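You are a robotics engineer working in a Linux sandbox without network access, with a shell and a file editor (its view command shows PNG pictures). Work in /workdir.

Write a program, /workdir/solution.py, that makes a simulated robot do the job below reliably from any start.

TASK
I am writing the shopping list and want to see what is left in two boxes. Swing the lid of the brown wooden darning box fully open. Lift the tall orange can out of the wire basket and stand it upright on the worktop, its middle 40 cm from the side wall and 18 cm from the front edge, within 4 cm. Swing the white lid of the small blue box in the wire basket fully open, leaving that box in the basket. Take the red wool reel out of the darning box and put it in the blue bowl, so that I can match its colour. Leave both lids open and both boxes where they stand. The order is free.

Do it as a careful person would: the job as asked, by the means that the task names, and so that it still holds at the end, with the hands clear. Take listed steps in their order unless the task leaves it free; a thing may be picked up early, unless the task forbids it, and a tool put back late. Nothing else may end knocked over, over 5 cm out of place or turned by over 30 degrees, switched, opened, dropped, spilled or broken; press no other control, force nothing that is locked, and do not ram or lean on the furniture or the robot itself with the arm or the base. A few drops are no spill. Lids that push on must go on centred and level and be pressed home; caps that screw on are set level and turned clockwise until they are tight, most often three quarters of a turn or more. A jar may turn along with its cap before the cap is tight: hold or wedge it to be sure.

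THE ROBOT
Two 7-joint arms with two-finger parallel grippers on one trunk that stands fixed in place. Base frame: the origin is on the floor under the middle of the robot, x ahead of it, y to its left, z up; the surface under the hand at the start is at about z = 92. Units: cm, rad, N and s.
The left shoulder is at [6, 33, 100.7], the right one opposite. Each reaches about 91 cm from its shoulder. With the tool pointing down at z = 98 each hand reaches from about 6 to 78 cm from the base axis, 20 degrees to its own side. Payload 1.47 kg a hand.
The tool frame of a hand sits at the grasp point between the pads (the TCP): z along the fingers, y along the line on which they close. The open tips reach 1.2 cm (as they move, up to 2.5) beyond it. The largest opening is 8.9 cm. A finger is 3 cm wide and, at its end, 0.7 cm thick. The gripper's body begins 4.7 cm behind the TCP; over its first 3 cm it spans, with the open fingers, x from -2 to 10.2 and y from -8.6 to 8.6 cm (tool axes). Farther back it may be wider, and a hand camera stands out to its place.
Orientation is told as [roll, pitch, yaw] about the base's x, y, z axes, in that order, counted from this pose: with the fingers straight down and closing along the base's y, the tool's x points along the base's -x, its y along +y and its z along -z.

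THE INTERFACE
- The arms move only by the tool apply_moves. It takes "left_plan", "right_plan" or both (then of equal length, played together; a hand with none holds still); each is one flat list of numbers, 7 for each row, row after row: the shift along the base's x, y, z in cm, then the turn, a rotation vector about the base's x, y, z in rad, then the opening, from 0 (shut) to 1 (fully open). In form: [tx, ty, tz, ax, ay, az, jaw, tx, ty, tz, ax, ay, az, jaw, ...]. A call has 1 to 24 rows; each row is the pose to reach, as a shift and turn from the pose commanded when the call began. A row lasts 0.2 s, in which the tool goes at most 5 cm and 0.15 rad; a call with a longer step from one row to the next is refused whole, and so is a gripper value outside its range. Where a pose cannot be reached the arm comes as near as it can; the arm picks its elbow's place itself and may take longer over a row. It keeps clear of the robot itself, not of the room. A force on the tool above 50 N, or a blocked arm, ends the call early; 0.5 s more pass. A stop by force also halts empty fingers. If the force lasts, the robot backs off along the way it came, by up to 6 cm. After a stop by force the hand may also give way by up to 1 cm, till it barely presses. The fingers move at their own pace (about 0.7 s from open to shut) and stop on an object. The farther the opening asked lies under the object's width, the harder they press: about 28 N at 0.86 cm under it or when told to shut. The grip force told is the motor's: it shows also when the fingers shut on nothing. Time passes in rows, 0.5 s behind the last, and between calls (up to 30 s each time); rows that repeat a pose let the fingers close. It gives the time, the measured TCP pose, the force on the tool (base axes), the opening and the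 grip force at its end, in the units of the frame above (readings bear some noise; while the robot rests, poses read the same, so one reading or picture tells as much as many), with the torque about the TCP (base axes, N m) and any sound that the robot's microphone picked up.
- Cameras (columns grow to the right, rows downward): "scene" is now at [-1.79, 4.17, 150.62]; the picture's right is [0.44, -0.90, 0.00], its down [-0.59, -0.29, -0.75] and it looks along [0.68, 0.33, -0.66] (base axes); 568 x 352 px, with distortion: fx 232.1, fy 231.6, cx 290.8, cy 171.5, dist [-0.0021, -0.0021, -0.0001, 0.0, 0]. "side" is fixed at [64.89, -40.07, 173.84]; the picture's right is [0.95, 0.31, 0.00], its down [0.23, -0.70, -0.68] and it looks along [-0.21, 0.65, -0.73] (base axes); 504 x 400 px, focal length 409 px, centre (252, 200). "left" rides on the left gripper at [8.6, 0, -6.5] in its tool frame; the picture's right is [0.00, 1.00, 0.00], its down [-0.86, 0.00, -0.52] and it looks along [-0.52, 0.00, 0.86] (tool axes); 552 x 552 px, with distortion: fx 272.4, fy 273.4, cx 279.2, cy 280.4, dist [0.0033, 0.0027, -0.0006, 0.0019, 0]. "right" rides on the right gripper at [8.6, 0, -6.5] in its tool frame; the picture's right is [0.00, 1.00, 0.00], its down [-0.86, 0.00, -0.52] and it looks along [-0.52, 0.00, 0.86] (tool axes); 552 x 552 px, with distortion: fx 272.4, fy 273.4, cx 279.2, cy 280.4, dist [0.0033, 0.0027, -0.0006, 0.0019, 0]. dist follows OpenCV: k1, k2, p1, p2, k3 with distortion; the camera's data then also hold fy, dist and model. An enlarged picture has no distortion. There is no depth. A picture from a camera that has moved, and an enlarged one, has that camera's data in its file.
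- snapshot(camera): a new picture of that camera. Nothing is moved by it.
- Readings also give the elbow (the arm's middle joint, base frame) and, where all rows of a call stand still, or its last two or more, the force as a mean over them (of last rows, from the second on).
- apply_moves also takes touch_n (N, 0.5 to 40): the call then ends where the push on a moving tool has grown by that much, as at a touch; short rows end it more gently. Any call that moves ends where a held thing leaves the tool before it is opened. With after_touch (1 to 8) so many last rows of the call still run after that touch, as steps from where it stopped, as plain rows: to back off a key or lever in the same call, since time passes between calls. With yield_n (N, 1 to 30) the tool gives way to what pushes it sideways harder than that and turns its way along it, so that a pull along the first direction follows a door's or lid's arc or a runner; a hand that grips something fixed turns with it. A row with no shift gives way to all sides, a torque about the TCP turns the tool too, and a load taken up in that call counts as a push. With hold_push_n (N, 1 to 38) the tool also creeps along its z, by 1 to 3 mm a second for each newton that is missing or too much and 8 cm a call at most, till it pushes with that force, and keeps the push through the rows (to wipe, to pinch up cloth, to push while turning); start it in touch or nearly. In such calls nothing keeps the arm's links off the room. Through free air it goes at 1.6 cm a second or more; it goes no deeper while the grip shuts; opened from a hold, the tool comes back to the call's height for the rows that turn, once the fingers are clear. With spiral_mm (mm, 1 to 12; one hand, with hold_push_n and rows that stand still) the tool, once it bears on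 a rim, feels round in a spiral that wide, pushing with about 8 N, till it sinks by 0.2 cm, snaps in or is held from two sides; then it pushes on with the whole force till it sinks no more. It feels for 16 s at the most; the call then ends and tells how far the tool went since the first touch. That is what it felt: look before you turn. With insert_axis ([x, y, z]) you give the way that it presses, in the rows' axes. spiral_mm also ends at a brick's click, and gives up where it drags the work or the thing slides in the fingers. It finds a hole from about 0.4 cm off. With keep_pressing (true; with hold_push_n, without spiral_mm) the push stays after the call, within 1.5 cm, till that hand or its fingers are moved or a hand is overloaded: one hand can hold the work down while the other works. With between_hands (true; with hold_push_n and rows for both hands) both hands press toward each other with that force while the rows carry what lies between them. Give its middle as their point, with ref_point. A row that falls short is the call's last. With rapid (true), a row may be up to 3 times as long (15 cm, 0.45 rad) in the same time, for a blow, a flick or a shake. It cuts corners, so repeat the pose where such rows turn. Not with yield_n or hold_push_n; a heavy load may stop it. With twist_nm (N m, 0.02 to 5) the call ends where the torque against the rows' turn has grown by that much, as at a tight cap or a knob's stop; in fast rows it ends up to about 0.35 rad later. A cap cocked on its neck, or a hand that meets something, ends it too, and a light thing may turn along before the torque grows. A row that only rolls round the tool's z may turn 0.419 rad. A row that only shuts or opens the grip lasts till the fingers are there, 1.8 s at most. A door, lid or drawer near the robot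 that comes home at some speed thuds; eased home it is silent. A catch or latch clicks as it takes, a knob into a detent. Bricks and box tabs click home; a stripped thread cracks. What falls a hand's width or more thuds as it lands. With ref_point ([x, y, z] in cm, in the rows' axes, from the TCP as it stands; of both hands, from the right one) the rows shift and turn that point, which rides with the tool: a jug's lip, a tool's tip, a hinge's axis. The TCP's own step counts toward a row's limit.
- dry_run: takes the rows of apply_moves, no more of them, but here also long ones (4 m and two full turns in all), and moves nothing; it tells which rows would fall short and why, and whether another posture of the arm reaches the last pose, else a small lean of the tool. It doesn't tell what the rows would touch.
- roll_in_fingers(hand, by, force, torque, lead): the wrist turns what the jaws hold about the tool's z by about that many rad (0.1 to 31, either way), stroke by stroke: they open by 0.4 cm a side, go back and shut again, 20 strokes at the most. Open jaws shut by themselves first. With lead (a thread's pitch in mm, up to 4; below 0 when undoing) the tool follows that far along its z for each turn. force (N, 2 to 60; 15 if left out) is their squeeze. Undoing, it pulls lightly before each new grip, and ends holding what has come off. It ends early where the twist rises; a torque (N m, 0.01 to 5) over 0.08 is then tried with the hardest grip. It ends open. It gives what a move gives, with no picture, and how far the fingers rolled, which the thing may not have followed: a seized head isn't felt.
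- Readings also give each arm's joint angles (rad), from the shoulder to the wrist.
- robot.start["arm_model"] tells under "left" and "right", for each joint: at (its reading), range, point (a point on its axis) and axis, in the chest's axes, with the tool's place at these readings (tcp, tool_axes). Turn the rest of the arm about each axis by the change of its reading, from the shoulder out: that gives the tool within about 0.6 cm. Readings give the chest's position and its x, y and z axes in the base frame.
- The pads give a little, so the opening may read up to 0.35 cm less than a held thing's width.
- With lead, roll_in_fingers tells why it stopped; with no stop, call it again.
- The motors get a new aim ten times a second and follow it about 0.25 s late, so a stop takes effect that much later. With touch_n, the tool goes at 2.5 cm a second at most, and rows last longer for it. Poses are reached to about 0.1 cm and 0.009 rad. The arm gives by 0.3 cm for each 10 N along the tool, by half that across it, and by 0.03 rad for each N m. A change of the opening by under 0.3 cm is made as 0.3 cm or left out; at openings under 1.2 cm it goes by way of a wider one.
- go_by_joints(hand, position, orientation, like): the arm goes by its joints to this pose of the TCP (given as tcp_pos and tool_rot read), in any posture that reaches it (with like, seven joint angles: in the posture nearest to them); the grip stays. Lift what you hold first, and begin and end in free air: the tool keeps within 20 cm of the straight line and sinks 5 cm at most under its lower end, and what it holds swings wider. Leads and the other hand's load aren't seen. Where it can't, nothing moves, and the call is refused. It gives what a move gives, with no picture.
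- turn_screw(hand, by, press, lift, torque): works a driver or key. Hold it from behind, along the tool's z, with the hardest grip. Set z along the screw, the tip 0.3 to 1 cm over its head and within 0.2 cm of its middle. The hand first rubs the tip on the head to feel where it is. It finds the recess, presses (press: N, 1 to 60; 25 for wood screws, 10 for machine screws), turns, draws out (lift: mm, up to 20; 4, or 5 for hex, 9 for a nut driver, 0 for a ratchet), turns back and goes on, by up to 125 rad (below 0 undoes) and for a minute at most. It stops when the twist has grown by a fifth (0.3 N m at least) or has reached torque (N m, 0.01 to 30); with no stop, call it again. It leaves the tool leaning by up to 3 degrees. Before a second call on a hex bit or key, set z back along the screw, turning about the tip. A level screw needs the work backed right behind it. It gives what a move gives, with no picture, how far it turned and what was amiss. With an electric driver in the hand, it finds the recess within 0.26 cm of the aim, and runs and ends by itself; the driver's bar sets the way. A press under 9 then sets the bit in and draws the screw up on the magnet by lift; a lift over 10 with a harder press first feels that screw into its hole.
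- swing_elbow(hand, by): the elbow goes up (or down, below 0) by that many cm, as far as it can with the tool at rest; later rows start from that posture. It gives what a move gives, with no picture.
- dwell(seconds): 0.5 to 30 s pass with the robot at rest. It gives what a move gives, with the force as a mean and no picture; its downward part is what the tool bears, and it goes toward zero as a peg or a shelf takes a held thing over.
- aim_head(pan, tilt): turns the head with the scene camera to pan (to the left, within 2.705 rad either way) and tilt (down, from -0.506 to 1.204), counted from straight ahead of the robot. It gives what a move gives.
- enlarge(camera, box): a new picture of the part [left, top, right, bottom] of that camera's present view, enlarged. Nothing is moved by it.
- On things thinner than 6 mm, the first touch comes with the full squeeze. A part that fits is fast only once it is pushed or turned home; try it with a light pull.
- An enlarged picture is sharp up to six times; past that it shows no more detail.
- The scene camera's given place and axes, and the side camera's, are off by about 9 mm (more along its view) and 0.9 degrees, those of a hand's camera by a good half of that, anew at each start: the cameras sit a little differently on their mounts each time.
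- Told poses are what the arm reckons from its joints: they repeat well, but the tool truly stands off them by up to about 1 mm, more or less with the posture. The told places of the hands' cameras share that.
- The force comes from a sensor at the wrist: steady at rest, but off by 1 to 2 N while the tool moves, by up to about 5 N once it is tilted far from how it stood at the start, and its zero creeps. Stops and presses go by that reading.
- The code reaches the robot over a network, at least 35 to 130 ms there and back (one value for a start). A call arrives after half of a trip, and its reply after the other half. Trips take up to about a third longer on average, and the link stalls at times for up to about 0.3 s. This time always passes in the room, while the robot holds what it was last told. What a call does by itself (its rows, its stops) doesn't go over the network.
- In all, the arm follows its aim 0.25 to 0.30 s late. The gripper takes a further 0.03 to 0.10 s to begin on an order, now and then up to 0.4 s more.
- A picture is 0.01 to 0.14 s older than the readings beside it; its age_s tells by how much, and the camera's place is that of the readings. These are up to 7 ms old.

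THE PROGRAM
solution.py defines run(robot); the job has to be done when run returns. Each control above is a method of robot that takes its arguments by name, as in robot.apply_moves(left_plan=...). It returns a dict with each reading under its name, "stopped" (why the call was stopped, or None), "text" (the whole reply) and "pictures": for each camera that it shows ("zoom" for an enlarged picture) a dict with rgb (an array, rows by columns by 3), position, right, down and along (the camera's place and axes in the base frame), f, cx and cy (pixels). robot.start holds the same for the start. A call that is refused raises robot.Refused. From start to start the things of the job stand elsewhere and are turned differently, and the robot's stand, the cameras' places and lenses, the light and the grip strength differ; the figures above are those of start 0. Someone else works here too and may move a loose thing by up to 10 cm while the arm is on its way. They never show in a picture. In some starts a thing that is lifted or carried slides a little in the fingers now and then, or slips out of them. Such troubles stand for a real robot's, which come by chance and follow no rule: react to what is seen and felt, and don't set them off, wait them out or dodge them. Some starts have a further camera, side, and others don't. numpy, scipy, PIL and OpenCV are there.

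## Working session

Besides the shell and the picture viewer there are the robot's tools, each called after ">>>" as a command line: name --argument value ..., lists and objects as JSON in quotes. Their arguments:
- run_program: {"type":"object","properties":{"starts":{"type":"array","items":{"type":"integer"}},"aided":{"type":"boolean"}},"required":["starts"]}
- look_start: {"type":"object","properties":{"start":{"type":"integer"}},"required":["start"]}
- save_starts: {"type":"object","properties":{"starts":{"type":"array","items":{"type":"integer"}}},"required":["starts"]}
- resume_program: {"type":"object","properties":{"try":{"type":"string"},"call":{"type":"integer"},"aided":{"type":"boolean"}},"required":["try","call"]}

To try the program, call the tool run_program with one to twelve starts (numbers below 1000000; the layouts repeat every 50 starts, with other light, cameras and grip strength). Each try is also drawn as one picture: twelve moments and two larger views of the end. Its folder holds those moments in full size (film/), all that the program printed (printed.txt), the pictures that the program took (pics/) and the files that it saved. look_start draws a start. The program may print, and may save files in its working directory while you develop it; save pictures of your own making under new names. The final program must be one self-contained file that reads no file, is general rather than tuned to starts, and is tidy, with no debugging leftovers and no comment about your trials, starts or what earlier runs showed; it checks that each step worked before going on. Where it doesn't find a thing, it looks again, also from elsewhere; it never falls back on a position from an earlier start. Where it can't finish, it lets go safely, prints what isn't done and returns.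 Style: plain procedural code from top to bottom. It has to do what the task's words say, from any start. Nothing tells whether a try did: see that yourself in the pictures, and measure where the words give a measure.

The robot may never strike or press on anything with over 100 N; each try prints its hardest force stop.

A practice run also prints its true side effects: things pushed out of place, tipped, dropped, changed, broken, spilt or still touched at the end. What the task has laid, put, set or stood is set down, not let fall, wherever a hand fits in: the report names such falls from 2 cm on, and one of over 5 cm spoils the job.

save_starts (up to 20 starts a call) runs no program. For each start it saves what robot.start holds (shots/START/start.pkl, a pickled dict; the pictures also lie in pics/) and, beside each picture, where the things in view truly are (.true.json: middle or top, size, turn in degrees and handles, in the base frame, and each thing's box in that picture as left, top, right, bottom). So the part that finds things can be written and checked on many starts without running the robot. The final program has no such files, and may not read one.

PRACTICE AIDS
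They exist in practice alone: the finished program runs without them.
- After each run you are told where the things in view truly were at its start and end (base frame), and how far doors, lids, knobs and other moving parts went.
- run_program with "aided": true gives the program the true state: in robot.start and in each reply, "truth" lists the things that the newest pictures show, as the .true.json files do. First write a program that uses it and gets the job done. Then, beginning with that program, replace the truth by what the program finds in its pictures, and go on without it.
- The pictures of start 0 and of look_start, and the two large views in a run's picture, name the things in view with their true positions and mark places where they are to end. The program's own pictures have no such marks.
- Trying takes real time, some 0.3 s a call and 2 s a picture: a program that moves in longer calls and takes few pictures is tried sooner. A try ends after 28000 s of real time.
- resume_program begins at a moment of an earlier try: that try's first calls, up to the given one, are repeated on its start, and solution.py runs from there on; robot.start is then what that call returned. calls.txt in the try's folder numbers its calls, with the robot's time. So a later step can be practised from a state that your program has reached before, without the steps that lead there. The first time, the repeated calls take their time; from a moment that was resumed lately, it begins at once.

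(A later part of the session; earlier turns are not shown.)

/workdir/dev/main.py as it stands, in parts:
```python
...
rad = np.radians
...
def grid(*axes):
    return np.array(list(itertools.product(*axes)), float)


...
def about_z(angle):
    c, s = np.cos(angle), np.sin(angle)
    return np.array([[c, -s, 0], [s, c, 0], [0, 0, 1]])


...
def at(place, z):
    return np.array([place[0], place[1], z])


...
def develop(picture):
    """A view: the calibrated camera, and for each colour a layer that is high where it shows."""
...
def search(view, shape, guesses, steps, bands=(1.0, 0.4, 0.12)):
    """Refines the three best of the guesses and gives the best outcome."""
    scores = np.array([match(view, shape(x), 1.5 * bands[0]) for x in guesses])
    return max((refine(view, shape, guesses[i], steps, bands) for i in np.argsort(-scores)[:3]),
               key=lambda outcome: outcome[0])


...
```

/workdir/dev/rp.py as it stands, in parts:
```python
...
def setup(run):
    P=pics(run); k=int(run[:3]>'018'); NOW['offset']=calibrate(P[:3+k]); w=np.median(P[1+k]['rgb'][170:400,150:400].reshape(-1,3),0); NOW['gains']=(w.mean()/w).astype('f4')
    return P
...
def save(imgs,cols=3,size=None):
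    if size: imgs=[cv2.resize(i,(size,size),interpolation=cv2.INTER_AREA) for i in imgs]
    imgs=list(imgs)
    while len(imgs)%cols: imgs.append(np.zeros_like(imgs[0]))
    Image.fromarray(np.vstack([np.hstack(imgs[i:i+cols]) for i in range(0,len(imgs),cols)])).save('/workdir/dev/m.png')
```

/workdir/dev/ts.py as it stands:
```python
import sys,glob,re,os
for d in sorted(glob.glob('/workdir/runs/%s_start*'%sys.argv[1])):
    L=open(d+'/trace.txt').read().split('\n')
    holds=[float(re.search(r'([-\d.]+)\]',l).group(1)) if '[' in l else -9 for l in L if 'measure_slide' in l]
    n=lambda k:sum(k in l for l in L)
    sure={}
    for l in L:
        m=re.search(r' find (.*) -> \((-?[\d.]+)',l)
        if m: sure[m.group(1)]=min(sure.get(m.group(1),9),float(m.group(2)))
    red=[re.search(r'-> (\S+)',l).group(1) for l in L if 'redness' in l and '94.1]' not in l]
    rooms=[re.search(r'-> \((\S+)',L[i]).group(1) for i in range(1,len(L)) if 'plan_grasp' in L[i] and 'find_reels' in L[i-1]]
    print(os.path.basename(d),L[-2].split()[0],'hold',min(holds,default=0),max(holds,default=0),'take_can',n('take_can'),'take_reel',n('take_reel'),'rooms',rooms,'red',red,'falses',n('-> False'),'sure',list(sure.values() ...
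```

>>> run_program --starts '[83,84,85,86,87,88,89,90]'

```text
start 83: the program ran to its end; ended at 168 s after 139 calls; force stops 0; side effects: none; picture: runs/021_start83/film.png
truly, at the start (base frame, cm): darning box lid middle [46.6, 0.2, 99.4], turned to -0.0 degrees (shut 0.0, open 105.0); deodorant can middle [74.6, 44.3, 102.5], turned -40.0 degrees; corner worktop top [45.0, 20.0, 92.0], turned -90.0 degrees; cotton bud box lid middle [67.1, 51.1, 99.9], turned to 24.3 degrees (shut 0.0, open 110.0); wool bowl top [61.0, 20.2, 92.5], turned -90.0 degrees; darning box middle [47.0, 0.2, 95.5], turned -90.0 degrees
truly, at the end (base frame, cm): darning box lid middle [57.0, 0.1, 106.7], turned to 105.0 degrees (shut 0.0, open 105.0); deodorant can middle [39.8, 29.9, 102.1], turned -28.0 degrees; corner worktop top [45.0, 20.0, 92.0], turned -90.0 degrees; cotton bud box lid middle [73.6, 51.2, 101.6], turned to 110.0 degrees (shut 0.0, open 110.0); darning wool reel middle [61.0, 20.5, 93.3], turned -104.0 degrees; wool bowl top [61.0, 20.2, 92.5], turned -90.0 degrees; darning box middle [47.2, 0.2, 95.5], turned -90.0 degrees; deodorant can button middle [39.8, 29.9, 113.0], slid to -0.0 (shut 0.0, open 0.3); darning wool reel middle [44.1, 2.8, 93.3], turned 58.0 degrees; darning wool reel middle [44.0, -2.6, 93.3], turned -19.0 degrees; darning wool reel middle [50.3, 2.7, 93.3], turned -122.0 degrees; darning wool reel middle [50.4, -2.4, 93.3], turned -14.0 degrees; darning wool reel middle [43.9, 8.6, 93.3], turned -123.0 degrees; darning wool reel middle [50.4, 8.5, 93.3], turned -41.0 degrees; darning wool reel middle [50.3, -8.3, 93.3], turned -140.0 degrees; hand soap bottle pump middle [80.2, 2.3, 108.4], slid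 to -0.0 (shut 0.0, open 1.3)
truly, parts that move: darning box lid turns from 0 (shut) to 105 (open) degrees: -0 at the start, -0 to 105 on the way, 105 at the end; cotton bud box lid turns from 0 (shut) to 110 (open) degrees: 24.3 at the start, 24.3 to 110 on the way, 110 at the end; deodorant can button slides from 0 (shut) to 3 (open) mm: -0 at the start, -0 to -0 on the way, -0 at the end; air freshener can button slides from 0 (shut) to 3 (open) mm: -0 at the start, -0 to -0 on the way, -0 at the end; hand soap bottle pump slides from 0 (shut) to 13 (open) mm: -0 at the start, -0 to -0 on the way, -0 at the end; tap lever turns from 0 (shut) to 28 (open) degrees: -0 at the start, -0 to -0 on the way, -0 at the end
Done.

start 84: the program ran to its end; ended at 213 s after 172 calls; force stops 0; side effects: none; picture: runs/021_start84/film.png
truly, at the start (base frame, cm): darning box lid middle [56.6, 5.1, 99.4], turned to -0.0 degrees (shut 0.0, open 105.0); deodorant can middle [84.6, 49.2, 102.5], turned -40.0 degrees; corner worktop top [55.0, 20.0, 92.0], turned -90.0 degrees; cotton bud box lid middle [77.1, 56.0, 99.9], turned to 24.3 degrees (shut 0.0, open 110.0); wool bowl top [71.0, 25.1, 92.5], turned -90.0 degrees; darning box middle [57.0, 5.1, 95.5], turned -90.0 degrees
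truly, at the end (base frame, cm): darning box lid middle [67.0, 5.0, 106.7], turned to 105.0 degrees (shut 0.0, open 105.0); deodorant can middle [49.7, 29.7, 102.1], turned -17.0 degrees; corner worktop top [55.0, 20.0, 92.0], turned -90.0 degrees; cotton bud box lid middle [83.6, 56.1, 101.6], turned to 110.0 degrees (shut 0.0, open 110.0); darning wool reel middle [71.0, 25.2, 93.3], turned -103.0 degrees; wool bowl top [71.0, 25.1, 92.5], turned -90.0 degrees; deodorant can button middle [49.7, 29.7, 113.0], slid to -0.0 (shut 0.0, open 0.3); darning box middle [57.2, 5.1, 95.5], turned -90.0 degrees; darning wool reel middle [54.1, 7.7, 93.3], turned 58.0 degrees; darning wool reel middle [54.0, 2.3, 93.3], turned -19.0 degrees; darning wool reel middle [60.4, 7.7, 93.3], turned -122.0 degrees; darning wool reel middle [60.4, 2.5, 93.3], turned -14.0 degrees; darning wool reel middle [53.9, 13.5, 93.3], turned -123.0 degrees; darning wool reel middle [60.4, 13.5, 93.3], turned -41.0 degrees; darning wool reel middle [60.3, -3.3, 93.3], turned -140.0 degrees; hand soap bottle pump middle [90.2, 2.3, 108.4], slid to -0.0 (shut 0.0, open 1.3)
truly, parts that move: darning box lid turns from 0 (shut) to 105 (open) degrees: -0 at the start, -0 to 105 on the way, 105 at the end; cotton bud box lid turns from 0 (shut) to 110 (open) degrees: 24.3 at the start, 24.1 to 110 on the way, 110 at the end; deodorant can button slides from 0 (shut) to 3 (open) mm: -0 at the start, -0 to -0 on the way, -0 at the end; hand soap bottle pump slides from 0 (shut) to 13 (open) mm: -0 at the start, -0 to -0 on the way, -0 at the end; air freshener can button slides from 0 (shut) to 3 (open) mm: -0 at the start, -0 to -0 on the way, -0 at the end
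Done.

start 85: the program ran to its end; ended at 177 s after 141 calls; force stops 0; side effects: none; picture: runs/021_start85/film.png
truly, at the start (base frame, cm): darning box lid middle [45.4, 8.0, 99.4], turned to -0.0 degrees (shut 0.0, open 105.0); deodorant can middle [73.4, 52.1, 102.5], turned -40.0 degrees; corner worktop top [50.0, 20.0, 92.0], turned -90.0 degrees; cotton bud box lid middle [65.9, 58.9, 99.9], turned to 24.3 degrees (shut 0.0, open 110.0); wool bowl top [59.8, 28.0, 92.5], turned -90.0 degrees; darning box middle [45.8, 8.0, 95.5], turned -90.0 degrees
truly, at the end (base frame, cm): darning box lid middle [55.7, 7.9, 106.7], turned to 105.0 degrees (shut 0.0, open 105.0); deodorant can middle [45.0, 29.9, 102.1], turned -27.0 degrees; corner worktop top [50.0, 20.0, 92.0], turned -90.0 degrees; cotton bud box lid middle [72.4, 59.0, 101.6], turned to 110.0 degrees (shut 0.0, open 110.0); darning wool reel middle [59.7, 28.2, 93.3], turned -98.0 degrees; wool bowl top [59.8, 28.0, 92.5], turned -90.0 degrees; deodorant can button middle [45.0, 29.9, 113.0], slid to -0.0 (shut 0.0, open 0.3); darning box middle [45.9, 8.0, 95.5], turned -90.0 degrees; darning wool reel middle [42.8, 10.6, 93.3], turned 58.0 degrees; darning wool reel middle [42.7, 5.1, 93.3], turned -19.0 degrees; darning wool reel middle [49.1, 10.5, 93.3], turned -122.0 degrees; darning wool reel middle [49.1, 5.4, 93.3], turned -14.0 degrees; darning wool reel middle [42.6, 16.3, 93.3], turned -123.0 degrees; darning wool reel middle [49.1, 16.3, 93.3], turned -41.0 degrees; darning wool reel middle [49.0, -0.5, 93.3], turned -140.0 degrees; wool bowl middle [59.8, 28.0, 94.0], turned -90.0 degrees
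truly, parts that move: darning box lid turns from 0 (shut) to 105 (open) degrees: -0 at the start, -0 to 105 on the way, 105 at the end; cotton bud box lid turns from 0 (shut) to 110 (open) degrees: 24.3 at the start, 24.3 to 110 on the way, 110 at the end; deodorant can button slides from 0 (shut) to 3 (open) mm: -0 at the start, -0 to -0 on the way, -0 at the end; air freshener can button slides from 0 (shut) to 3 (open) mm: -0 at the start, -0 to -0 on the way, -0 at the end; hand soap bottle pump slides from 0 (shut) to 13 (open) mm: -0 at the start, -0 to -0 on the way, -0 at the end
Done.

start 86: the program ran to its end; ended at 172 s after 139 calls; force stops 0; side effects: none; picture: runs/021_start86/film.png
truly, at the start (base frame, cm): darning box lid middle [42.6, 13.0, 99.4], turned to -0.0 degrees (shut 0.0, open 105.0); deodorant can middle [70.6, 57.1, 102.5], turned -40.0 degrees; cotton bud box lid middle [63.1, 63.9, 99.9], turned to 24.3 degrees (shut 0.0, open 110.0); wool bowl top [57.0, 33.0, 92.5], turned -90.0 degrees; darning box middle [43.0, 13.0, 95.5], turned -90.0 degrees
truly, at the end (base frame, cm): darning box lid middle [52.9, 13.0, 106.7], turned to 105.0 degrees (shut 0.0, open 105.0); deodorant can middle [44.7, 34.8, 102.1], turned -22.0 degrees; corner worktop top [50.0, 25.0, 92.0], turned -90.0 degrees; cotton bud box lid middle [69.6, 64.1, 101.6], turned to 110.0 degrees (shut 0.0, open 110.0); darning wool reel middle [57.0, 33.2, 93.3], turned -112.0 degrees; wool bowl top [57.0, 33.0, 92.5], turned -90.0 degrees; deodorant can button middle [44.7, 34.8, 113.0], slid to -0.0 (shut 0.0, open 0.3); darning box middle [43.1, 13.0, 95.5], turned -90.0 degrees; darning wool reel middle [40.0, 15.6, 93.3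], turned 58.0 degrees; darning wool reel middle [40.0, 10.2, 93.3], turned -19.0 degrees; darning wool reel middle [46.3, 15.6, 93.3], turned -122.0 degrees; darning wool reel middle [46.4, 10.4, 93.3], turned -14.0 degrees; darning wool reel middle [39.8, 21.4, 93.3], turned -123.0 degrees; darning wool reel middle [46.3, 21.4, 93.3], turned -41.0 degrees; darning wool reel middle [46.3, 4.5, 93.3], turned -140.0 degrees; wool bowl middle [57.0, 33.0, 94.0], turned -90.0 degrees
truly, parts that move: darning box lid turns from 0 (shut) to 105 (open) degrees: -0 at the start, -0 to 105 on the way, 105 at the end; cotton bud box lid turns from 0 (shut) to 110 (open) degrees: 24.3 at the start, 24.3 to 110 on the way, 110 at the end; deodorant can button slides from 0 (shut) to 3 (open) mm: -0 at the start, -0 to -0 on the way, -0 at the end; air freshener can button slides from 0 (shut) to 3 (open) mm: -0 at the start, -0 to -0 on the way, -0 at the end; hand soap bottle pump slides from 0 (shut) to 13 (open) mm: -0 at the start, -0 to -0 on the way, -0 at the end
Done.

start 87: the program ran to its end; ended at 172 s after 143 calls; force stops 0; side effects: none; picture: runs/021_start87/film.png
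truly, at the start (base frame, cm): darning box lid middle [51.6, 4.5, 99.4], turned to -0.0 degrees (shut 0.0, open 105.0); deodorant can middle [79.6, 48.6, 102.5], turned -40.0 degrees; corner worktop top [50.0, 20.0, 92.0], turned -90.0 degrees; cotton bud box lid middle [72.1, 55.4, 99.9], turned to 24.3 degrees (shut 0.0, open 110.0); wool bowl top [66.0, 24.5, 92.5], turned -90.0 degrees; darning box middle [52.0, 4.5, 95.5], turned -90.0 degrees
truly, at the end (base frame, cm): darning box lid middle [61.9, 4.4, 106.7], turned to 105.0 degrees (shut 0.0, open 105.0); deodorant can middle [44.8, 30.1, 102.1], turned -28.0 degrees; corner worktop top [50.0, 20.0, 92.0], turned -90.0 degrees; cotton bud box lid middle [78.6, 55.5, 101.6], turned to 110.0 degrees (shut 0.0, open 110.0); darning wool reel middle [66.1, 24.6, 93.3], turned -104.0 degrees; wool bowl top [66.0, 24.5, 92.5], turned -90.0 degrees; deodorant can button middle [44.8, 30.1, 113.0], slid to -0.0 (shut 0.0, open 0.3); darning box middle [52.1, 4.5, 95.5], turned -90.0 degrees; darning wool reel middle [49.0, 7.1, 93.3], turned 58.0 degrees; darning wool reel middle [49.0, 1.7, 93.3], turned -19.0 degrees; darning wool reel middle [55.3, 7.1, 93.3], turned -122.0 degrees; darning wool reel middle [55.4, 1.9, 93.3], turned -14.0 degrees; darning wool reel middle [48.8, 12.9, 93.3], turned -123.0 degrees; darning wool reel middle [55.4, 12.8, 93.3], turned -41.0 degrees; darning wool reel middle [55.2, -4.0, 93.3], turned -140.0 degrees; hand soap bottle pump middle [85.2, 2.3, 108.4], slid to -0.0 (shut 0.0, open 1.3)
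truly, parts that move: darning box lid turns from 0 (shut) to 105 (open) degrees: -0 at the start, -0 to 105 on the way, 105 at the end; cotton bud box lid turns from 0 (shut) to 110 (open) degrees: 24.3 at the start, 24.3 to 110 on the way, 110 at the end; deodorant can button slides from 0 (shut) to 3 (open) mm: -0 at the start, -0 to -0 on the way, -0 at the end; hand soap bottle pump slides from 0 (shut) to 13 (open) mm: -0 at the start, -0 to -0 on the way, -0 at the end; air freshener can button slides from 0 (shut) to 3 (open) mm: -0 at the start, -0 to -0 on the way, -0 at the end
Done.

start 88: the program ran to its end; ended at 170 s after 140 calls; force stops 0; side effects: none; picture: runs/021_start88/film.png
truly, at the start (base frame, cm): darning box lid middle [51.6, -1.5, 99.4], turned to -0.0 degrees (shut 0.0, open 105.0); deodorant can middle [79.6, 42.6, 102.5], turned -40.0 degrees; corner worktop top [50.0, 20.0, 92.0], turned -90.0 degrees; cotton bud box lid middle [72.1, 49.4, 99.9], turned to 24.3 degrees (shut 0.0, open 110.0); wool bowl top [66.0, 18.5, 92.5], turned -90.0 degrees; darning box middle [52.0, -1.5, 95.5], turned -90.0 degrees; china duck middle [77.0, -3.9, 98.5], turned -50.0 degrees; nail brush middle [77.7, -4.9, 96.6], turned -50.0 degrees; hand soap bottle pump middle [85.2, 2.3, 108.4], slid to -0.0 (shut 0.0, open 1.3); wool bowl middle [66.0, 18.5, 94.0], turned -90.0 degrees
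truly, at the end (base frame, cm): darning box lid middle [62.0, -1.6, 106.7], turned to 105.0 degrees (shut 0.0, open 105.0); deodorant can middle [44.7, 29.7, 102.1], turned -28.0 degrees; corner worktop top [50.0, 20.0, 92.0], turned -90.0 degrees; cotton bud box lid middle [78.7, 49.5, 101.6], turned to 110.0 degrees (shut 0.0, open 110.0); darning wool reel middle [65.9, 18.7, 93.3], turned -104.0 degrees; wool bowl top [66.0, 18.5, 92.5], turned -90.0 degrees; darning box middle [52.2, -1.5, 95.5], turned -90.0 degrees; darning wool reel middle [49.1, 1.1, 93.3], turned 58.0 degrees; darning wool reel middle [49.1, -4.4, 93.3], turned -19.0 degrees; darning wool reel middle [55.4, 1.0, 93.3], turned -122.0 degrees; darning wool reel middle [55.5, -4.2, 93.3], turned -14.0 degrees; darning wool reel middle [49.0, 6.9, 93.3], turned -123.0 degrees; deodorant can button middle [44.7, 29.7, 113.0], slid to -0.0 (shut 0.0, open 0.3); darning wool reel middle [55.5, 6.8, 93.3], turned -41.0 degrees; darning wool reel middle [55.3, -10.0, 93.3], turned -140.0 degrees; hand soap bottle pump middle [85.2, 2.3, 108.4], slid to -0.0 (shut 0.0, open 1.3)
truly, parts that move: darning box lid turns from 0 (shut) to 105 (open) degrees: -0 at the start, -0 to 105 on the way, 105 at the end; cotton bud box lid turns from 0 (shut) to 110 (open) degrees: 24.3 at the start, 24.3 to 110 on the way, 110 at the end; hand soap bottle pump slides from 0 (shut) to 13 (open) mm: -0 at the start, -0 to -0 on the way, -0 at the end; deodorant can button slides from 0 (shut) to 3 (open) mm: -0 at the start, -0 to -0 on the way, -0 at the end; tap lever turns from 0 (shut) to 28 (open) degrees: -0 at the start, -0 to -0 on the way, -0 at the end; tap spout turns from 0 (shut) to -70 (open) degrees: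 0 at the start, 0 to 0 on the way, 0 at the end; air freshener can button slides from 0 (shut) to 3 (open) mm: -0 at the start, -0 to -0 on the way, -0 at the end
Done.

start 89: the program ran to its end; ended at 196 s after 148 calls; force stops 0; side effects: none; picture: runs/021_start89/film.png
truly, at the start (base frame, cm): darning box lid middle [46.6, 3.5, 99.4], turned to -0.0 degrees (shut 0.0, open 105.0); deodorant can middle [74.6, 47.6, 102.5], turned -40.0 degrees; corner worktop top [45.0, 25.0, 92.0], turned -90.0 degrees; cotton bud box lid middle [67.1, 54.4, 99.9], turned to 24.3 degrees (shut 0.0, open 110.0); wool bowl top [61.0, 23.5, 92.5], turned -90.0 degrees; darning box middle [47.0, 3.5, 95.5], turned -90.0 degrees
truly, at the end (base frame, cm): darning box lid middle [57.0, 3.4, 106.7], turned to 105.0 degrees (shut 0.0, open 105.0); deodorant can middle [39.7, 35.1, 102.1], turned -28.0 degrees; corner worktop top [45.0, 25.0, 92.0], turned -90.0 degrees; cotton bud box lid middle [73.6, 54.5, 101.6], turned to 110.0 degrees (shut 0.0, open 110.0); darning wool reel middle [61.1, 23.6, 93.3], turned -104.0 degrees; wool bowl top [61.0, 23.5, 92.5], turned -90.0 degrees; darning box middle [47.2, 3.5, 95.5], turned -90.0 degrees; darning wool reel middle [44.1, 6.1, 93.3], turned 58.0 degrees; darning wool reel middle [43.9, 0.9, 93.3], turned -20.0 degrees; darning wool reel middle [50.4, 6.0, 93.3], turned -122.0 degrees; darning wool reel middle [50.4, 0.9, 93.3], turned -14.0 degrees; darning wool reel middle [43.9, 11.9, 93.3], turned -123.0 degrees; deodorant can button middle [39.7, 35.1, 113.0], slid to -0.0 (shut 0.0, open 0.3); darning wool reel middle [50.4, 11.8, 93.3], turned -41.0 degrees; darning wool reel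 middle [50.3, -5.0, 93.3], turned -140.0 degrees; hand soap bottle pump middle [80.2, 7.3, 108.4], slid to -0.0 (shut 0.0, open 1.3)
truly, parts that move: darning box lid turns from 0 (shut) to 105 (open) degrees: -0 at the start, -0 to 105 on the way, 105 at the end; cotton bud box lid turns from 0 (shut) to 110 (open) degrees: 24.3 at the start, 24.3 to 110 on the way, 110 at the end; deodorant can button slides from 0 (shut) to 3 (open) mm: -0 at the start, -0 to -0 on the way, -0 at the end; air freshener can button slides from 0 (shut) to 3 (open) mm: -0 at the start, -0 to -0 on the way, -0 at the end; hand soap bottle pump slides from 0 (shut) to 13 (open) mm: -0 at the start, -0 to -0 on the way, -0 at the end; tap lever turns from 0 (shut) to 28 (open) degrees: -0 at the start, -0 to -0 on the way, -0 at the end; tap spout turns from 0 (shut) to -70 (open) degrees: 0 at the start, 0 to 0 on the way, 0 at the end
Done.

start 90: the program ran to its end; ended at 186 s after 152 calls; force stops 0; side effects: none; picture: runs/021_start90/film.png
truly, at the start (base frame, cm): darning box lid middle [51.6, 4.4, 99.4], turned to -0.0 degrees (shut 0.0, open 105.0); deodorant can middle [79.6, 48.5, 102.5], turned -40.0 degrees; corner worktop top [50.0, 25.0, 92.0], turned -90.0 degrees; cotton bud box lid middle [72.1, 55.3, 99.9], turned to 24.3 degrees (shut 0.0, open 110.0); wool bowl top [66.0, 24.4, 92.5], turned -90.0 degrees; darning box middle [52.0, 4.4, 95.5], turned -90.0 degrees
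truly, at the end (base frame, cm): darning box lid middle [62.0, 4.3, 106.7], turned to 105.0 degrees (shut 0.0, open 105.0); deodorant can middle [44.9, 34.9, 102.1], turned -17.0 degrees; corner worktop top [50.0, 25.0, 92.0], turned -90.0 degrees; cotton bud box lid middle [78.6, 55.4, 101.6], turned to 110.0 degrees (shut 0.0, open 110.0); darning wool reel middle [66.0, 24.3, 93.3], turned -125.0 degrees; wool bowl top [66.0, 24.4, 92.5], turned -90.0 degrees; darning box middle [52.2, 4.4, 95.5], turned -90.0 degrees; darning wool reel middle [49.1, 7.0, 93.3], turned 58.0 degrees; darning wool reel middle [49.0, 1.6, 93.3], turned -19.0 degrees; deodorant can button middle [44.9, 34.9, 113.0], slid to -0.0 (shut 0.0, open 0.3); darning wool reel middle [55.3, 6.9, 93.3], turned -122.0 degrees; darning wool reel middle [55.4, 1.7, 93.3], turned -14.0 degrees; darning wool reel middle [48.9, 12.8, 93.3], turned -123.0 degrees; darning wool reel middle [55.4, 12.7, 93.3], turned -41.0 degrees; darning wool reel middle [55.3, -4.1, 93.3], turned -140.0 degrees; hand soap bottle pump middle [85.2, 7.3, 108.4], slid to -0.0 (shut 0.0, open 1.3)
truly, parts that move: darning box lid turns from 0 (shut) to 105 (open) degrees: -0 at the start, -0 to 105 on the way, 105 at the end; cotton bud box lid turns from 0 (shut) to 110 (open) degrees: 24.3 at the start, 24.1 to 110 on the way, 110 at the end; deodorant can button slides from 0 (shut) to 3 (open) mm: -0 at the start, -0 to -0 on the way, -0 at the end; hand soap bottle pump slides from 0 (shut) to 13 (open) mm: -0 at the start, -0 to -0 on the way, -0 at the end; tap lever turns from 0 (shut) to 28 (open) degrees: -0 at the start, -0 to -0 on the way, -0 at the end; tap spout turns from 0 (shut) to -70 (open) degrees: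 0 at the start, 0 to 0 on the way, 0 at the end; air freshener can button slides from 0 (shut) to 3 (open) mm: -0 at the start, -0 to -0 on the way, -0 at the end
Done.
```

```bash
cd /workdir; python dev/ts.py 021; grep -n "slide\|take_can\|find can" runs/021_start84/trace.txt | cut -c1-150 | head -70
```

```text
021_start83 167.5 hold 0.09 0.17 take_can 1 take_reel 1 rooms ['-0.52', '0.07'] red [] falses 2 sure [2.22, 2.12, 1.55, 1.51, 1.57] Done.
021_start84 212.6 hold -9 1.63 take_can 3 take_reel 1 rooms ['-0.52', '0.13'] red [] falses 4 sure [2.28, 1.99, 1.44, 1.63, 1.49] Done.
021_start85 176.7 hold 0.02 0.24 take_can 1 take_reel 1 rooms ['-0.52', '0.04'] red [] falses 2 sure [2.28, 2.21, 1.56, 1.64, 1.62] Done.
021_start86 171.8 hold 0.05 0.15 take_can 1 take_reel 1 rooms ['-0.52', '0.05'] red [] falses 2 sure [2.05, 2.01, 1.52, 1.71, 1.77] Done.
021_start87 172.5 hold 0.02 0.12 take_can 1 take_reel 1 rooms ['-0.52', '0.13'] red [] falses 2 sure [3.08, 2.33, 1.6, 1.52, 1.55] Done.
021_start88 169.7 hold -0.21 0.03 take_can 1 take_reel 1 rooms ['-0.52', '0.17'] red [] falses 2 sure [2.14, 2.08, 1.56, 1.58, 1.7] Done.
021_start89 196.2 hold 0.09 0.19 take_can 1 take_reel 1 rooms ['-0.52', '-0.05', '0.12'] red [] falses 2 sure [2.23, 2.11, 1.57, 1.55, 1.17] Done.
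021_start90 185.9 hold -9 0.23 take_can 2 take_reel 1 rooms ['-0.52', '0.06'] red [] falses 3 sure [2.55, 2.34, 1.53, 1.49, 1.79] Done.
8:11.5 find can -> (1.55 [84.55, 49.36]) 
70:96.8 find can -> (1.60 [84.61, 49.14]) 
72:98.5 find can -> (1.52 [84.55, 49.08]) 
74:102.3 take_can  -> True 
76:104.5 measure_slide  -> None 
81:113.2 find can -> (1.57 [84.56, 49.02]) 
83:115.1 find can -> (1.52 [84.56, 48.99]) 
85:119.0 take_can  -> True 
87:120.4 measure_slide  -> [0.18, -0.04, 0.06] 
89:121.7 measure_slide  -> [0.21, -0.09, 0.06] 
91:123.0 measure_slide  -> [0.19, 0.01, 0.02] 
93:124.2 measure_slide  -> [0.16, -0.05, 0.04] 
95:125.5 measure_slide  -> [0.16, -0.07, 0.06] 
97:126.7 measure_slide  -> [0.22, -0.09, 0.02] 
99:128.2 measure_slide  -> [0.19, -0.05, 0.13] 
101:129.4 measure_slide  -> [0.26, -0.05, 0.1] 
103:130.7 measure_slide  -> [0.14, -0.04, 0.09] 
105:132.0 measure_slide  -> [0.11, -0.03, 0.15] 
107:133.2 measure_slide  -> [0.16, -0.06, 0.03] 
109:134.5 measure_slide  -> [0.16, -0.06, 0.05] 
111:135.8 measure_slide  -> [0.15, -0.04, 0.03] 
113:137.0 measure_slide  -> [0.25, -0.09, 0.08] 
115:138.3 measure_slide  -> [0.21, -0.05, 0.06] 
117:139.5 measure_slide  -> [0.18, -0.06, 0.06] 
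119:140.8 measure_slide  -> [0.14, -0.08, 0.01] 
121:142.1 measure_slide  -> [0.19, -0.04, 0.04] 
123:143.3 measure_slide  -> [0.19, -0.07, -0.01] 
125:144.6 measure_slide  -> [0.17, -0.08, 0.11] 
127:145.8 measure_slide  -> [0.2, -0.06, 0.08] 
129:147.1 measure_slide  -> [0.17, -0.04, 0.11] 
131:148.5 measure_slide  -> [0.69, -0.08, 1.63] 
136:157.1 find can -> (1.53 [49.96, 34.95]) 
138:158.8 find can -> (1.44 [49.97, 34.92]) 
140:162.8 take_can  -> True 
142:163.6 measure_slide  -> [0.06, -0.13, 0.14] 
144:164.9 measure_slide  -> [0.08, -0.07, 0.14] 
146:166.2 measure_slide  -> [0.07, -0.06, 0.13] 
148:167.6 measure_slide  -> [0.1, -0.07, 0.06] 
153:177.1 find can -> (1.47 [49.66, 29.64]) 
```

```bash
cd /workdir; sed -n 70,88p runs/021_start84/trace.txt | cut -c1-200; grep -n -B4 -A8 "measure_slide  -> None" runs/021_start90/trace.txt | cut -c1-200; ls runs/021_start84/pics | grep png | head -30 | tr '\n' ' '; grep -n "snapshot\|enlarge" runs/021_start84/calls.txt | head -22
```

```text
96.8 find can -> (1.60 [84.61, 49.14]) 
98.5 move [79.44, 43.71, 106.7] -> True  F [-0.3, 0.3, 0.5] w 8.84  
98.5 find can -> (1.52 [84.55, 49.08]) 
100.4 move [84.47, 48.99, 106.2] -> True  F [-0.4, 0.3, 0.1] w 8.84  
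102.3 take_can  -> True 
104.5 move [84.47, 48.99, 111.6] -> True  F [0.0, 0.4, 1.6] w 4.16  
104.5 measure_slide  -> None 
105.9 move [84.45, 48.98, 104.69] -> False stopped in row 3 (left hand): the force on the tool changed by as much F [0.3, 0.2, 1.1] w 4.16  
110.4 move [79.26, 43.55, 114.43] -> True  F [0.1, 0.2, -0.2] w 7.49  
111.8 move [74.61, 38.64, 114.0] -> True  F [0.0, 0.3, -0.2] w 7.49  
111.8 travel [74.61, 38.64, 114.0] err 0.05 q [ 0.1  0.3 -0.   1.6 -1.1  0.9  1.5] elbow [ 19.  32. 127.] 
113.2 find can -> (1.57 [84.56, 49.02]) 
115.1 move [79.38, 43.59, 106.7] -> True  F [0.2, 0.2, -0.3] w 8.88  
115.1 find can -> (1.52 [84.56, 48.99]) 
117.0 move [84.42, 48.88, 106.2] -> True  F [-0.4, -0.3, -0.1] w 8.88  
119.0 take_can  -> True 
120.4 move [84.42, 48.88, 111.6] -> True  F [-0.3, 0.2, -1.8] w 4.32  
120.4 measure_slide  -> [0.18, -0.04, 0.06] 
121.7 move [84.46, 47.11, 111.6] -> True  F [0.1, 0.3, -2.2] w 4.32  
70-93.9 find can -> (1.55 [79.48, 48.23]) 
71-96.2 move [79.34, 48.14, 106.2] -> True  F [0.3, 0.0, -0.2] w 8.84  
72-97.8 take_can  -> True 
73-99.8 move [79.34, 48.14, 111.6] -> True  F [-0.1, 0.3, 1.2] w 4.22  
74:99.8 measure_slide  -> None 
75-101.2 move [79.33, 48.16, 104.61] -> False stopped in row 3 (left hand): the force on the tool changed by as much F [0.5, 0.2, 1.0] w 4.22  
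76-106.0 move [74.05, 42.75, 114.31] -> True  F [0.3, 0.0, -0.4] w 7.51  
77-108.0 move [69.4, 37.85, 114.0] -> True  F [0.3, -0.2, -0.2] w 7.51  
78-108.0 travel [69.4, 37.85, 114.0] err 0.17 q [ 0.1  0.1 -0.   1.8 -1.1  0.9  1.5] elbow [ 14.  32. 129.] 
79-109.4 find can -> (1.59 [79.51, 48.21]) 
80-111.2 move [74.3, 42.82, 106.7] -> True  F [0.2, 0.2, -0.4] w 8.88  
81-111.2 find can -> (1.53 [79.52, 48.17]) 
82-113.2 move [79.37, 48.07, 106.2] -> True  F [0.2, 0.2, -0.1] w 8.88  
000_left.png 000_right.png 000_scene.png 000_side.png 003_left.png 006_left.png 008_left.png 010_left.png 014_left.png 026_left.png 028_left.png 029_zoom.png 032_left.png 033_zoom.png 035_left.png 036_zoom.png 039_left.png 050_left.png 060_left.png 066_left.png 068_left.png 078_left.png 080_left.png 082_left.png 087_left.png 096_left.png 098_left.png 103_left.png 105_left.png 107_left.png 3:3 3.4 s snapshot
5:5 7.9 s snapshot
7:7 9.4 s snapshot
9:9 11.6 s snapshot
12:12 19.2 s snapshot
21:21 38.0 s snapshot
23:23 39.9 s snapshot
24:24 40.9 s enlarge
26:26 43.3 s snapshot
27:27 43.4 s enlarge
29:29 47.2 s snapshot
30:30 47.3 s enlarge
32:32 49.1 s snapshot
41:41 65.8 s snapshot
49:49 76.1 s snapshot
53:53 83.3 s snapshot
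55:55 84.9 s snapshot
63:63 95.0 s snapshot
65:65 96.9 s snapshot
67:67 98.6 s snapshot
71:71 104.6 s snapshot
78:78 113.3 s snapshot
```

```bash
cd /workdir; cat > dev/c10.py <<'EOF'
from rp import *
P=setup('021_start84'); n=[p['name'] for p in P]; print(n[17:26])
i=n.index('087_left')
P2=setup('021_start90'); n2=[p['name'] for p in P2]; print(n2[17:26])
save([P[i-1]['rgb'],P[i]['rgb'],P[i+1]['rgb'],P[i+3]['rgb'],P2[20]['rgb'],P2[21]['rgb']],3,400)
EOF
cd dev; python c10.py
```

```text
['078_left', '080_left', '082_left', '087_left', '096_left', '098_left', '103_left', '105_left', '107_left']
['076_left', '079_left', '081_left', '086_left', '094_left', '097_left', '101_left', '104_left', '106_left']
```

View /workdir/dev/m.png

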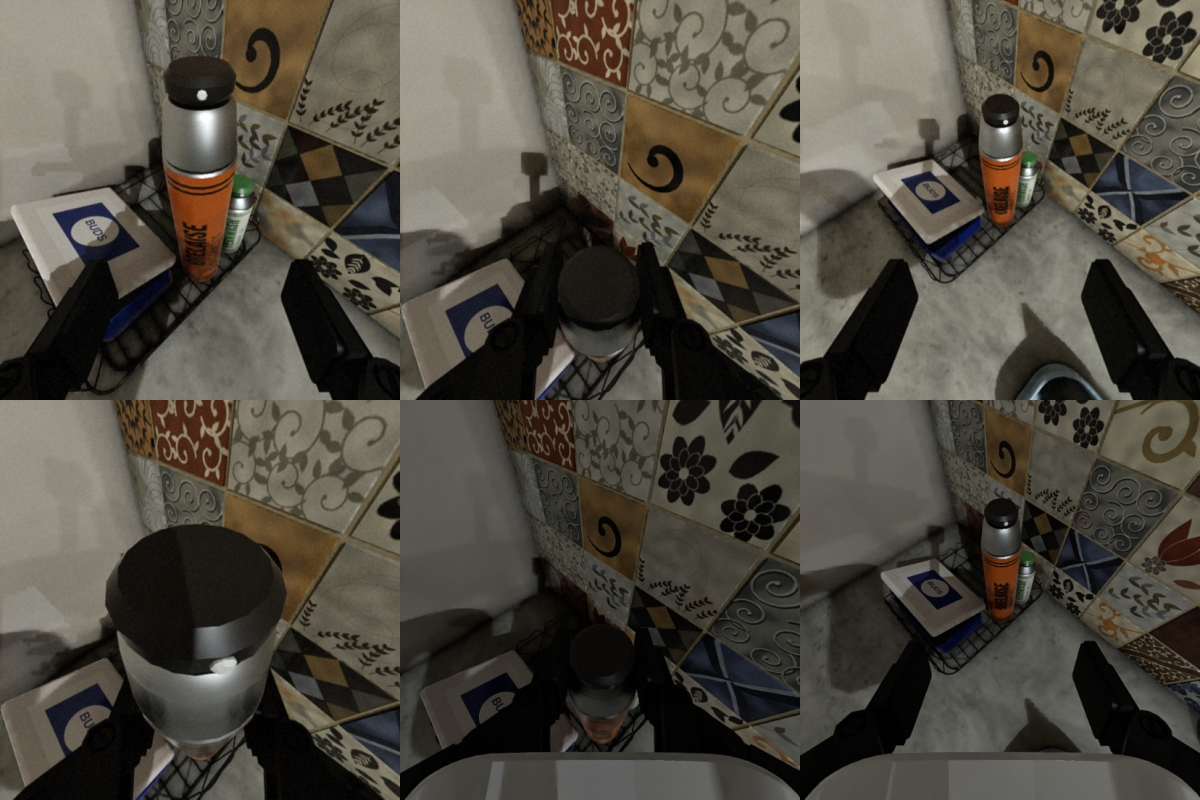

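```bash
cd /workdir; for s in 10 3 13 19 30; do echo == $s; cat runs/020_start$s/printed.txt | tail -3 | cut -c1-200; ls runs/020_start$s/pics | grep png | tail -n +19 | tr '\n' ' '; echo; done; tail -32 runs/020_start3/trace.txt | cut -c1-220
```

```text
== 10
DROP 0 (-1.8, -4.5) /workdir/runs/020_start10
Not done: the red reel is not in the bowl: no red reel is to be seen in the darning box
071_left.png 075_left.png 077_left.png 078_zoom.png 081_left.png 082_zoom.png 084_left.png 085_zoom.png 090_left.png 
== 3
DROP 1 (-1.6, 0.3) /workdir/runs/020_start3
Not done: the red reel is not in the bowl: the arm cannot reach the place
071_left.png 074_left.png 077_left.png 078_zoom.png 080_left.png 081_zoom.png 084_left.png 085_zoom.png 087_left.png 097_left.png 
== 13
DROP 2 (0.2, 2.5) /workdir/runs/020_start13
Not done: the red reel is not in the bowl: no red reel is to be seen in the darning box
072_left.png 075_left.png 077_left.png 078_zoom.png 081_left.png 082_zoom.png 085_left.png 086_zoom.png 091_left.png 
== 19
DROP 3 (-1.5, 7) /workdir/runs/020_start19
Not done: the red reel is not in the bowl: no red reel is to be seen in the darning box
069_left.png 073_left.png 075_left.png 076_zoom.png 079_left.png 080_zoom.png 082_left.png 083_zoom.png 088_left.png 
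== 30
DROP 4 (-1.6, 11.6) /workdir/runs/020_start30
Not done: the red reel is not in the bowl: no red reel is to be seen in the darning box
069_left.png 073_left.png 075_left.png 076_zoom.png 079_left.png 080_zoom.png 083_left.png 084_zoom.png 089_left.png 
88.2 find_reels  -> [] 
89.6 move [62.06, 23.3, 118.0] -> True  F [-0.3, 0.7, 0.1] w 8.87  
91.8 travel [42.5, 1.27, 118.0] err 0.09 q [ 0.9 -0.2  0.   1.9 -0.4  1.2  1. ] elbow [  4.  34. 130.] 
91.8 find_reels  -> [] 
94.2 move [49.29, 0.57, 121.0] -> True  F [-0.4, 0.1, 0.2] w 8.87  
94.2 travel [49.29, 0.57, 121.0] err 0.08 q [ 0.8 -0.1 -0.   1.6 -0.4  1.2  0.8] elbow [  8.  30. 130.] 
94.2 find darning box -> (1.51 [52.39, 0.52, -0.0, 1.82]) 
94.2 find_reels  -> [[55.35, -8.09, 94.1], [48.96, 8.69, 94.1], [55.48, 8.67, 94.1], [55.48, -2.29, 94.1], [55.41, 2.89, 94.1], [50.42, 0.43, 94.1], [48.96, -4.8, 94.1]] 
97.5 travel [49.39, 0.53, 107.0] err 0.05 q [ 0.7  0.1 -0.1  1.7  0.   1.2  1.9] elbow [ 13.  28. 129.] 
97.5 find_reels  -> [[55.4, -8.04, 94.1], [55.52, -2.22, 94.1], [50.27, -0.13, 94.1], [55.44, 2.91, 94.1]] 
97.5 redness [55.4, -8.04, 94.1] -> 0.31 
97.5 redness [55.52, -2.22, 94.1] -> 0.22 
97.5 redness [50.27, -0.13, 94.1] -> 0.67 
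97.5 redness [48.96, -4.8, 94.1] -> 0.06 
101.7 travel [49.39, 0.53, 107.0] err 0.09 q [ 0.7  0.2  0.   1.5 -0.2  1.4 -0.6] elbow [ 15.  26. 128.] 
101.7 find_reels  -> [[55.42, 8.75, 94.1], [48.92, 8.76, 94.1], [55.37, 2.99, 94.1], [49.1, 3.06, 94.1], [55.43, -2.12, 94.1], [49.1, -2.39, 94.1]] 
101.7 redness [48.92, 8.76, 94.1] -> 0.05 
101.7 redness [55.42, 8.75, 94.1] -> -0.86 
101.7 redness [55.37, 2.99, 94.1] -> -0.33 
101.7 choose_reel  -> [50.27, -0.13, 94.1] (1.5s)
103.7 travel [47.26, 3.47, 106.0] err 0.05 q [ 0.6 -0.2 -0.   2.1  0.2  0.8 -0.4] elbow [  5.  34. 130.] 
103.7 find_reels  -> [[55.32, -7.97, 94.1], [55.45, -2.16, 94.1], [48.94, 8.82, 94.1], [55.45, 8.77, 94.1], [55.36, 3.0, 94.1], [50.51, 0.76, 94.1]] 
103.7 plan_grasp [50.51, 0.76, 94.1] -> (-0.18 [50.68, 1.14, 95.17] [0.04, -0.03, -1.0]) 
103.7 roomier_spot [50.51, 0.76, 94.1] -> [48.11, 0.76, 94.1] (3.0s)
103.7 plan_grasp [48.11, 0.76, 94.1] -> (0.80 [48.11, 0.76, 95.18] [-0.0, -0.0, -1.0]) 
109.6 move [50.01, 0.76, 103.83] -> True  F [0.1, 0.9, 0.3] w 8.87  
112.9 move [50.01, 0.76, 96.83] -> False  F [-3.0, 3.6, 17.5] w 0.0  
114.4 move [50.07, 0.8, 106.05] -> False  F [0.1, 0.5, -0.1] w 0.0  
116.5 move [49.97, 0.85, 123.0] -> False  F [0.0, 0.2, 0.0] w 0.0  
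118.7 travel [49.31, 0.62, 121.0] err 0.09 q [ 0.8 -0.1  0.   1.6 -0.4  1.2  0.8] elbow [  8.  30. 130.] 
120.5 find darning box -> (1.53 [52.39, 0.52, 0.0, 1.82]) 
122.6 move [49.26, 0.59, 126.0] -> True  F [-0.7, 0.3, 0.4] w 8.87  
```

```bash
cd /workdir; cat > dev/c10.py <<'EOF'
from rp import *
im=[]
for s in (10,3,30):
    P=setup('020_start%d'%s); Z=[p for p in P if 'zoom' in p['name']][-3:]
    im+=[cv2.resize(p['rgb'],(400,400),interpolation=cv2.INTER_AREA) for p in Z]
save(im,3)
EOF
cd dev; python c10.py
```

```text
(no output)
```

View /workdir/dev/m.png

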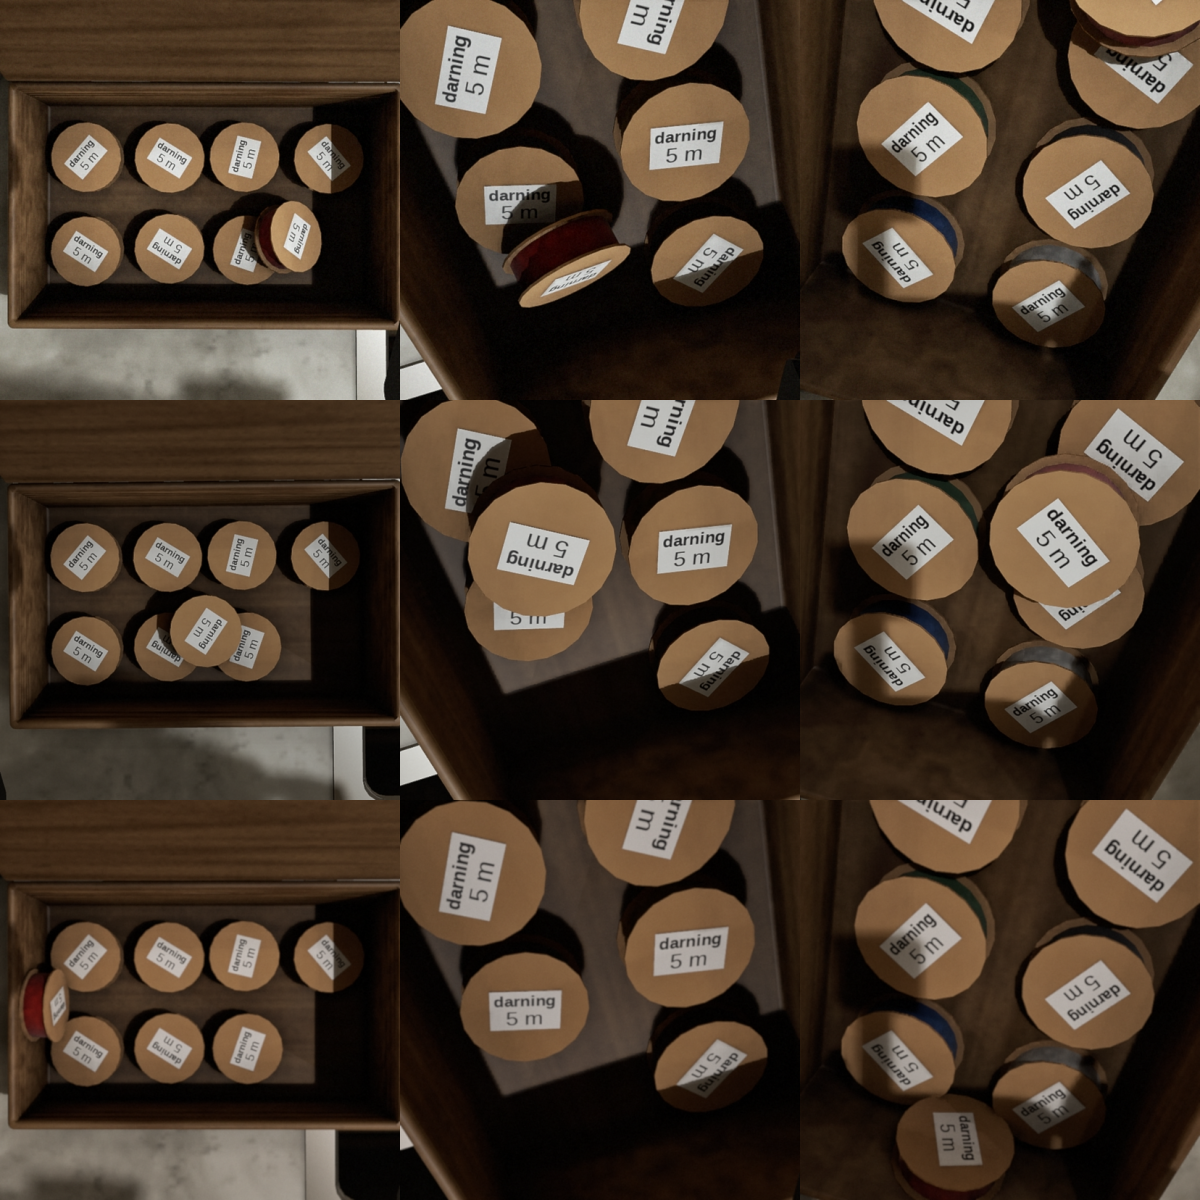

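```bash
cd /workdir/dev; cp main.py main_v4.py; cat > c10.py <<'EOF'
from rp import *
P=setup('021_start87'); Z=[p for p in P if 'zoom' in p['name']]
v=develop(Z[0]); r,g,b=cv2.split(np.log(cv2.GaussianBlur(v['rgb'],(0,0),0.7)+8)); v['label']=1.5*b-r
for c in [(49.0,7.1),(49,1.7),(55.3,7.1),(55.4,1.9),(48.8,12.9),(55.4,12.8)]:
    def shape(x): return [(grid((-x[3],x[3]),(-x[4],x[4]),[0])@about_z(x[2]).T+at(x,94.1),'label')]
    s,x=search(v,shape,grid([c[0]],[c[1]],rad(np.arange(0,180,15)),[1.25],[.78]),[1,1,.3,.3,.3],(0.3,0.1))
    print(round(s,2),x, x[:2]-c)
L=v['label']; print(np.percentile(L,[1,25,50,75,99]))
save([np.clip(v['rgb'],0,255).astype('u1'), np.repeat(np.clip((L-np.percentile(L,1))*100,0,255).astype('u1')[...,None],3,2)],2,500)
EOF
python c10.py
```

```text
0.9 [48.97  7.15  1.    1.34  0.86] [-0.03  0.05]
0.9 [48.89  1.74  2.8   1.34  0.86] [-0.11  0.04]
0.89 [55.26  7.1   1.01  1.34  0.86] [-0.04 -0.  ]
0.9 [55.29  1.91 -0.25  1.34  0.86] [-0.11  0.01]
0.91 [48.82 12.95  0.99  1.34  0.86] [0.02 0.05]
0.9 [55.34 12.89  2.42  1.34  0.86] [-0.06  0.09]
[0.24 1.13 1.47 1.93 2.86]
```

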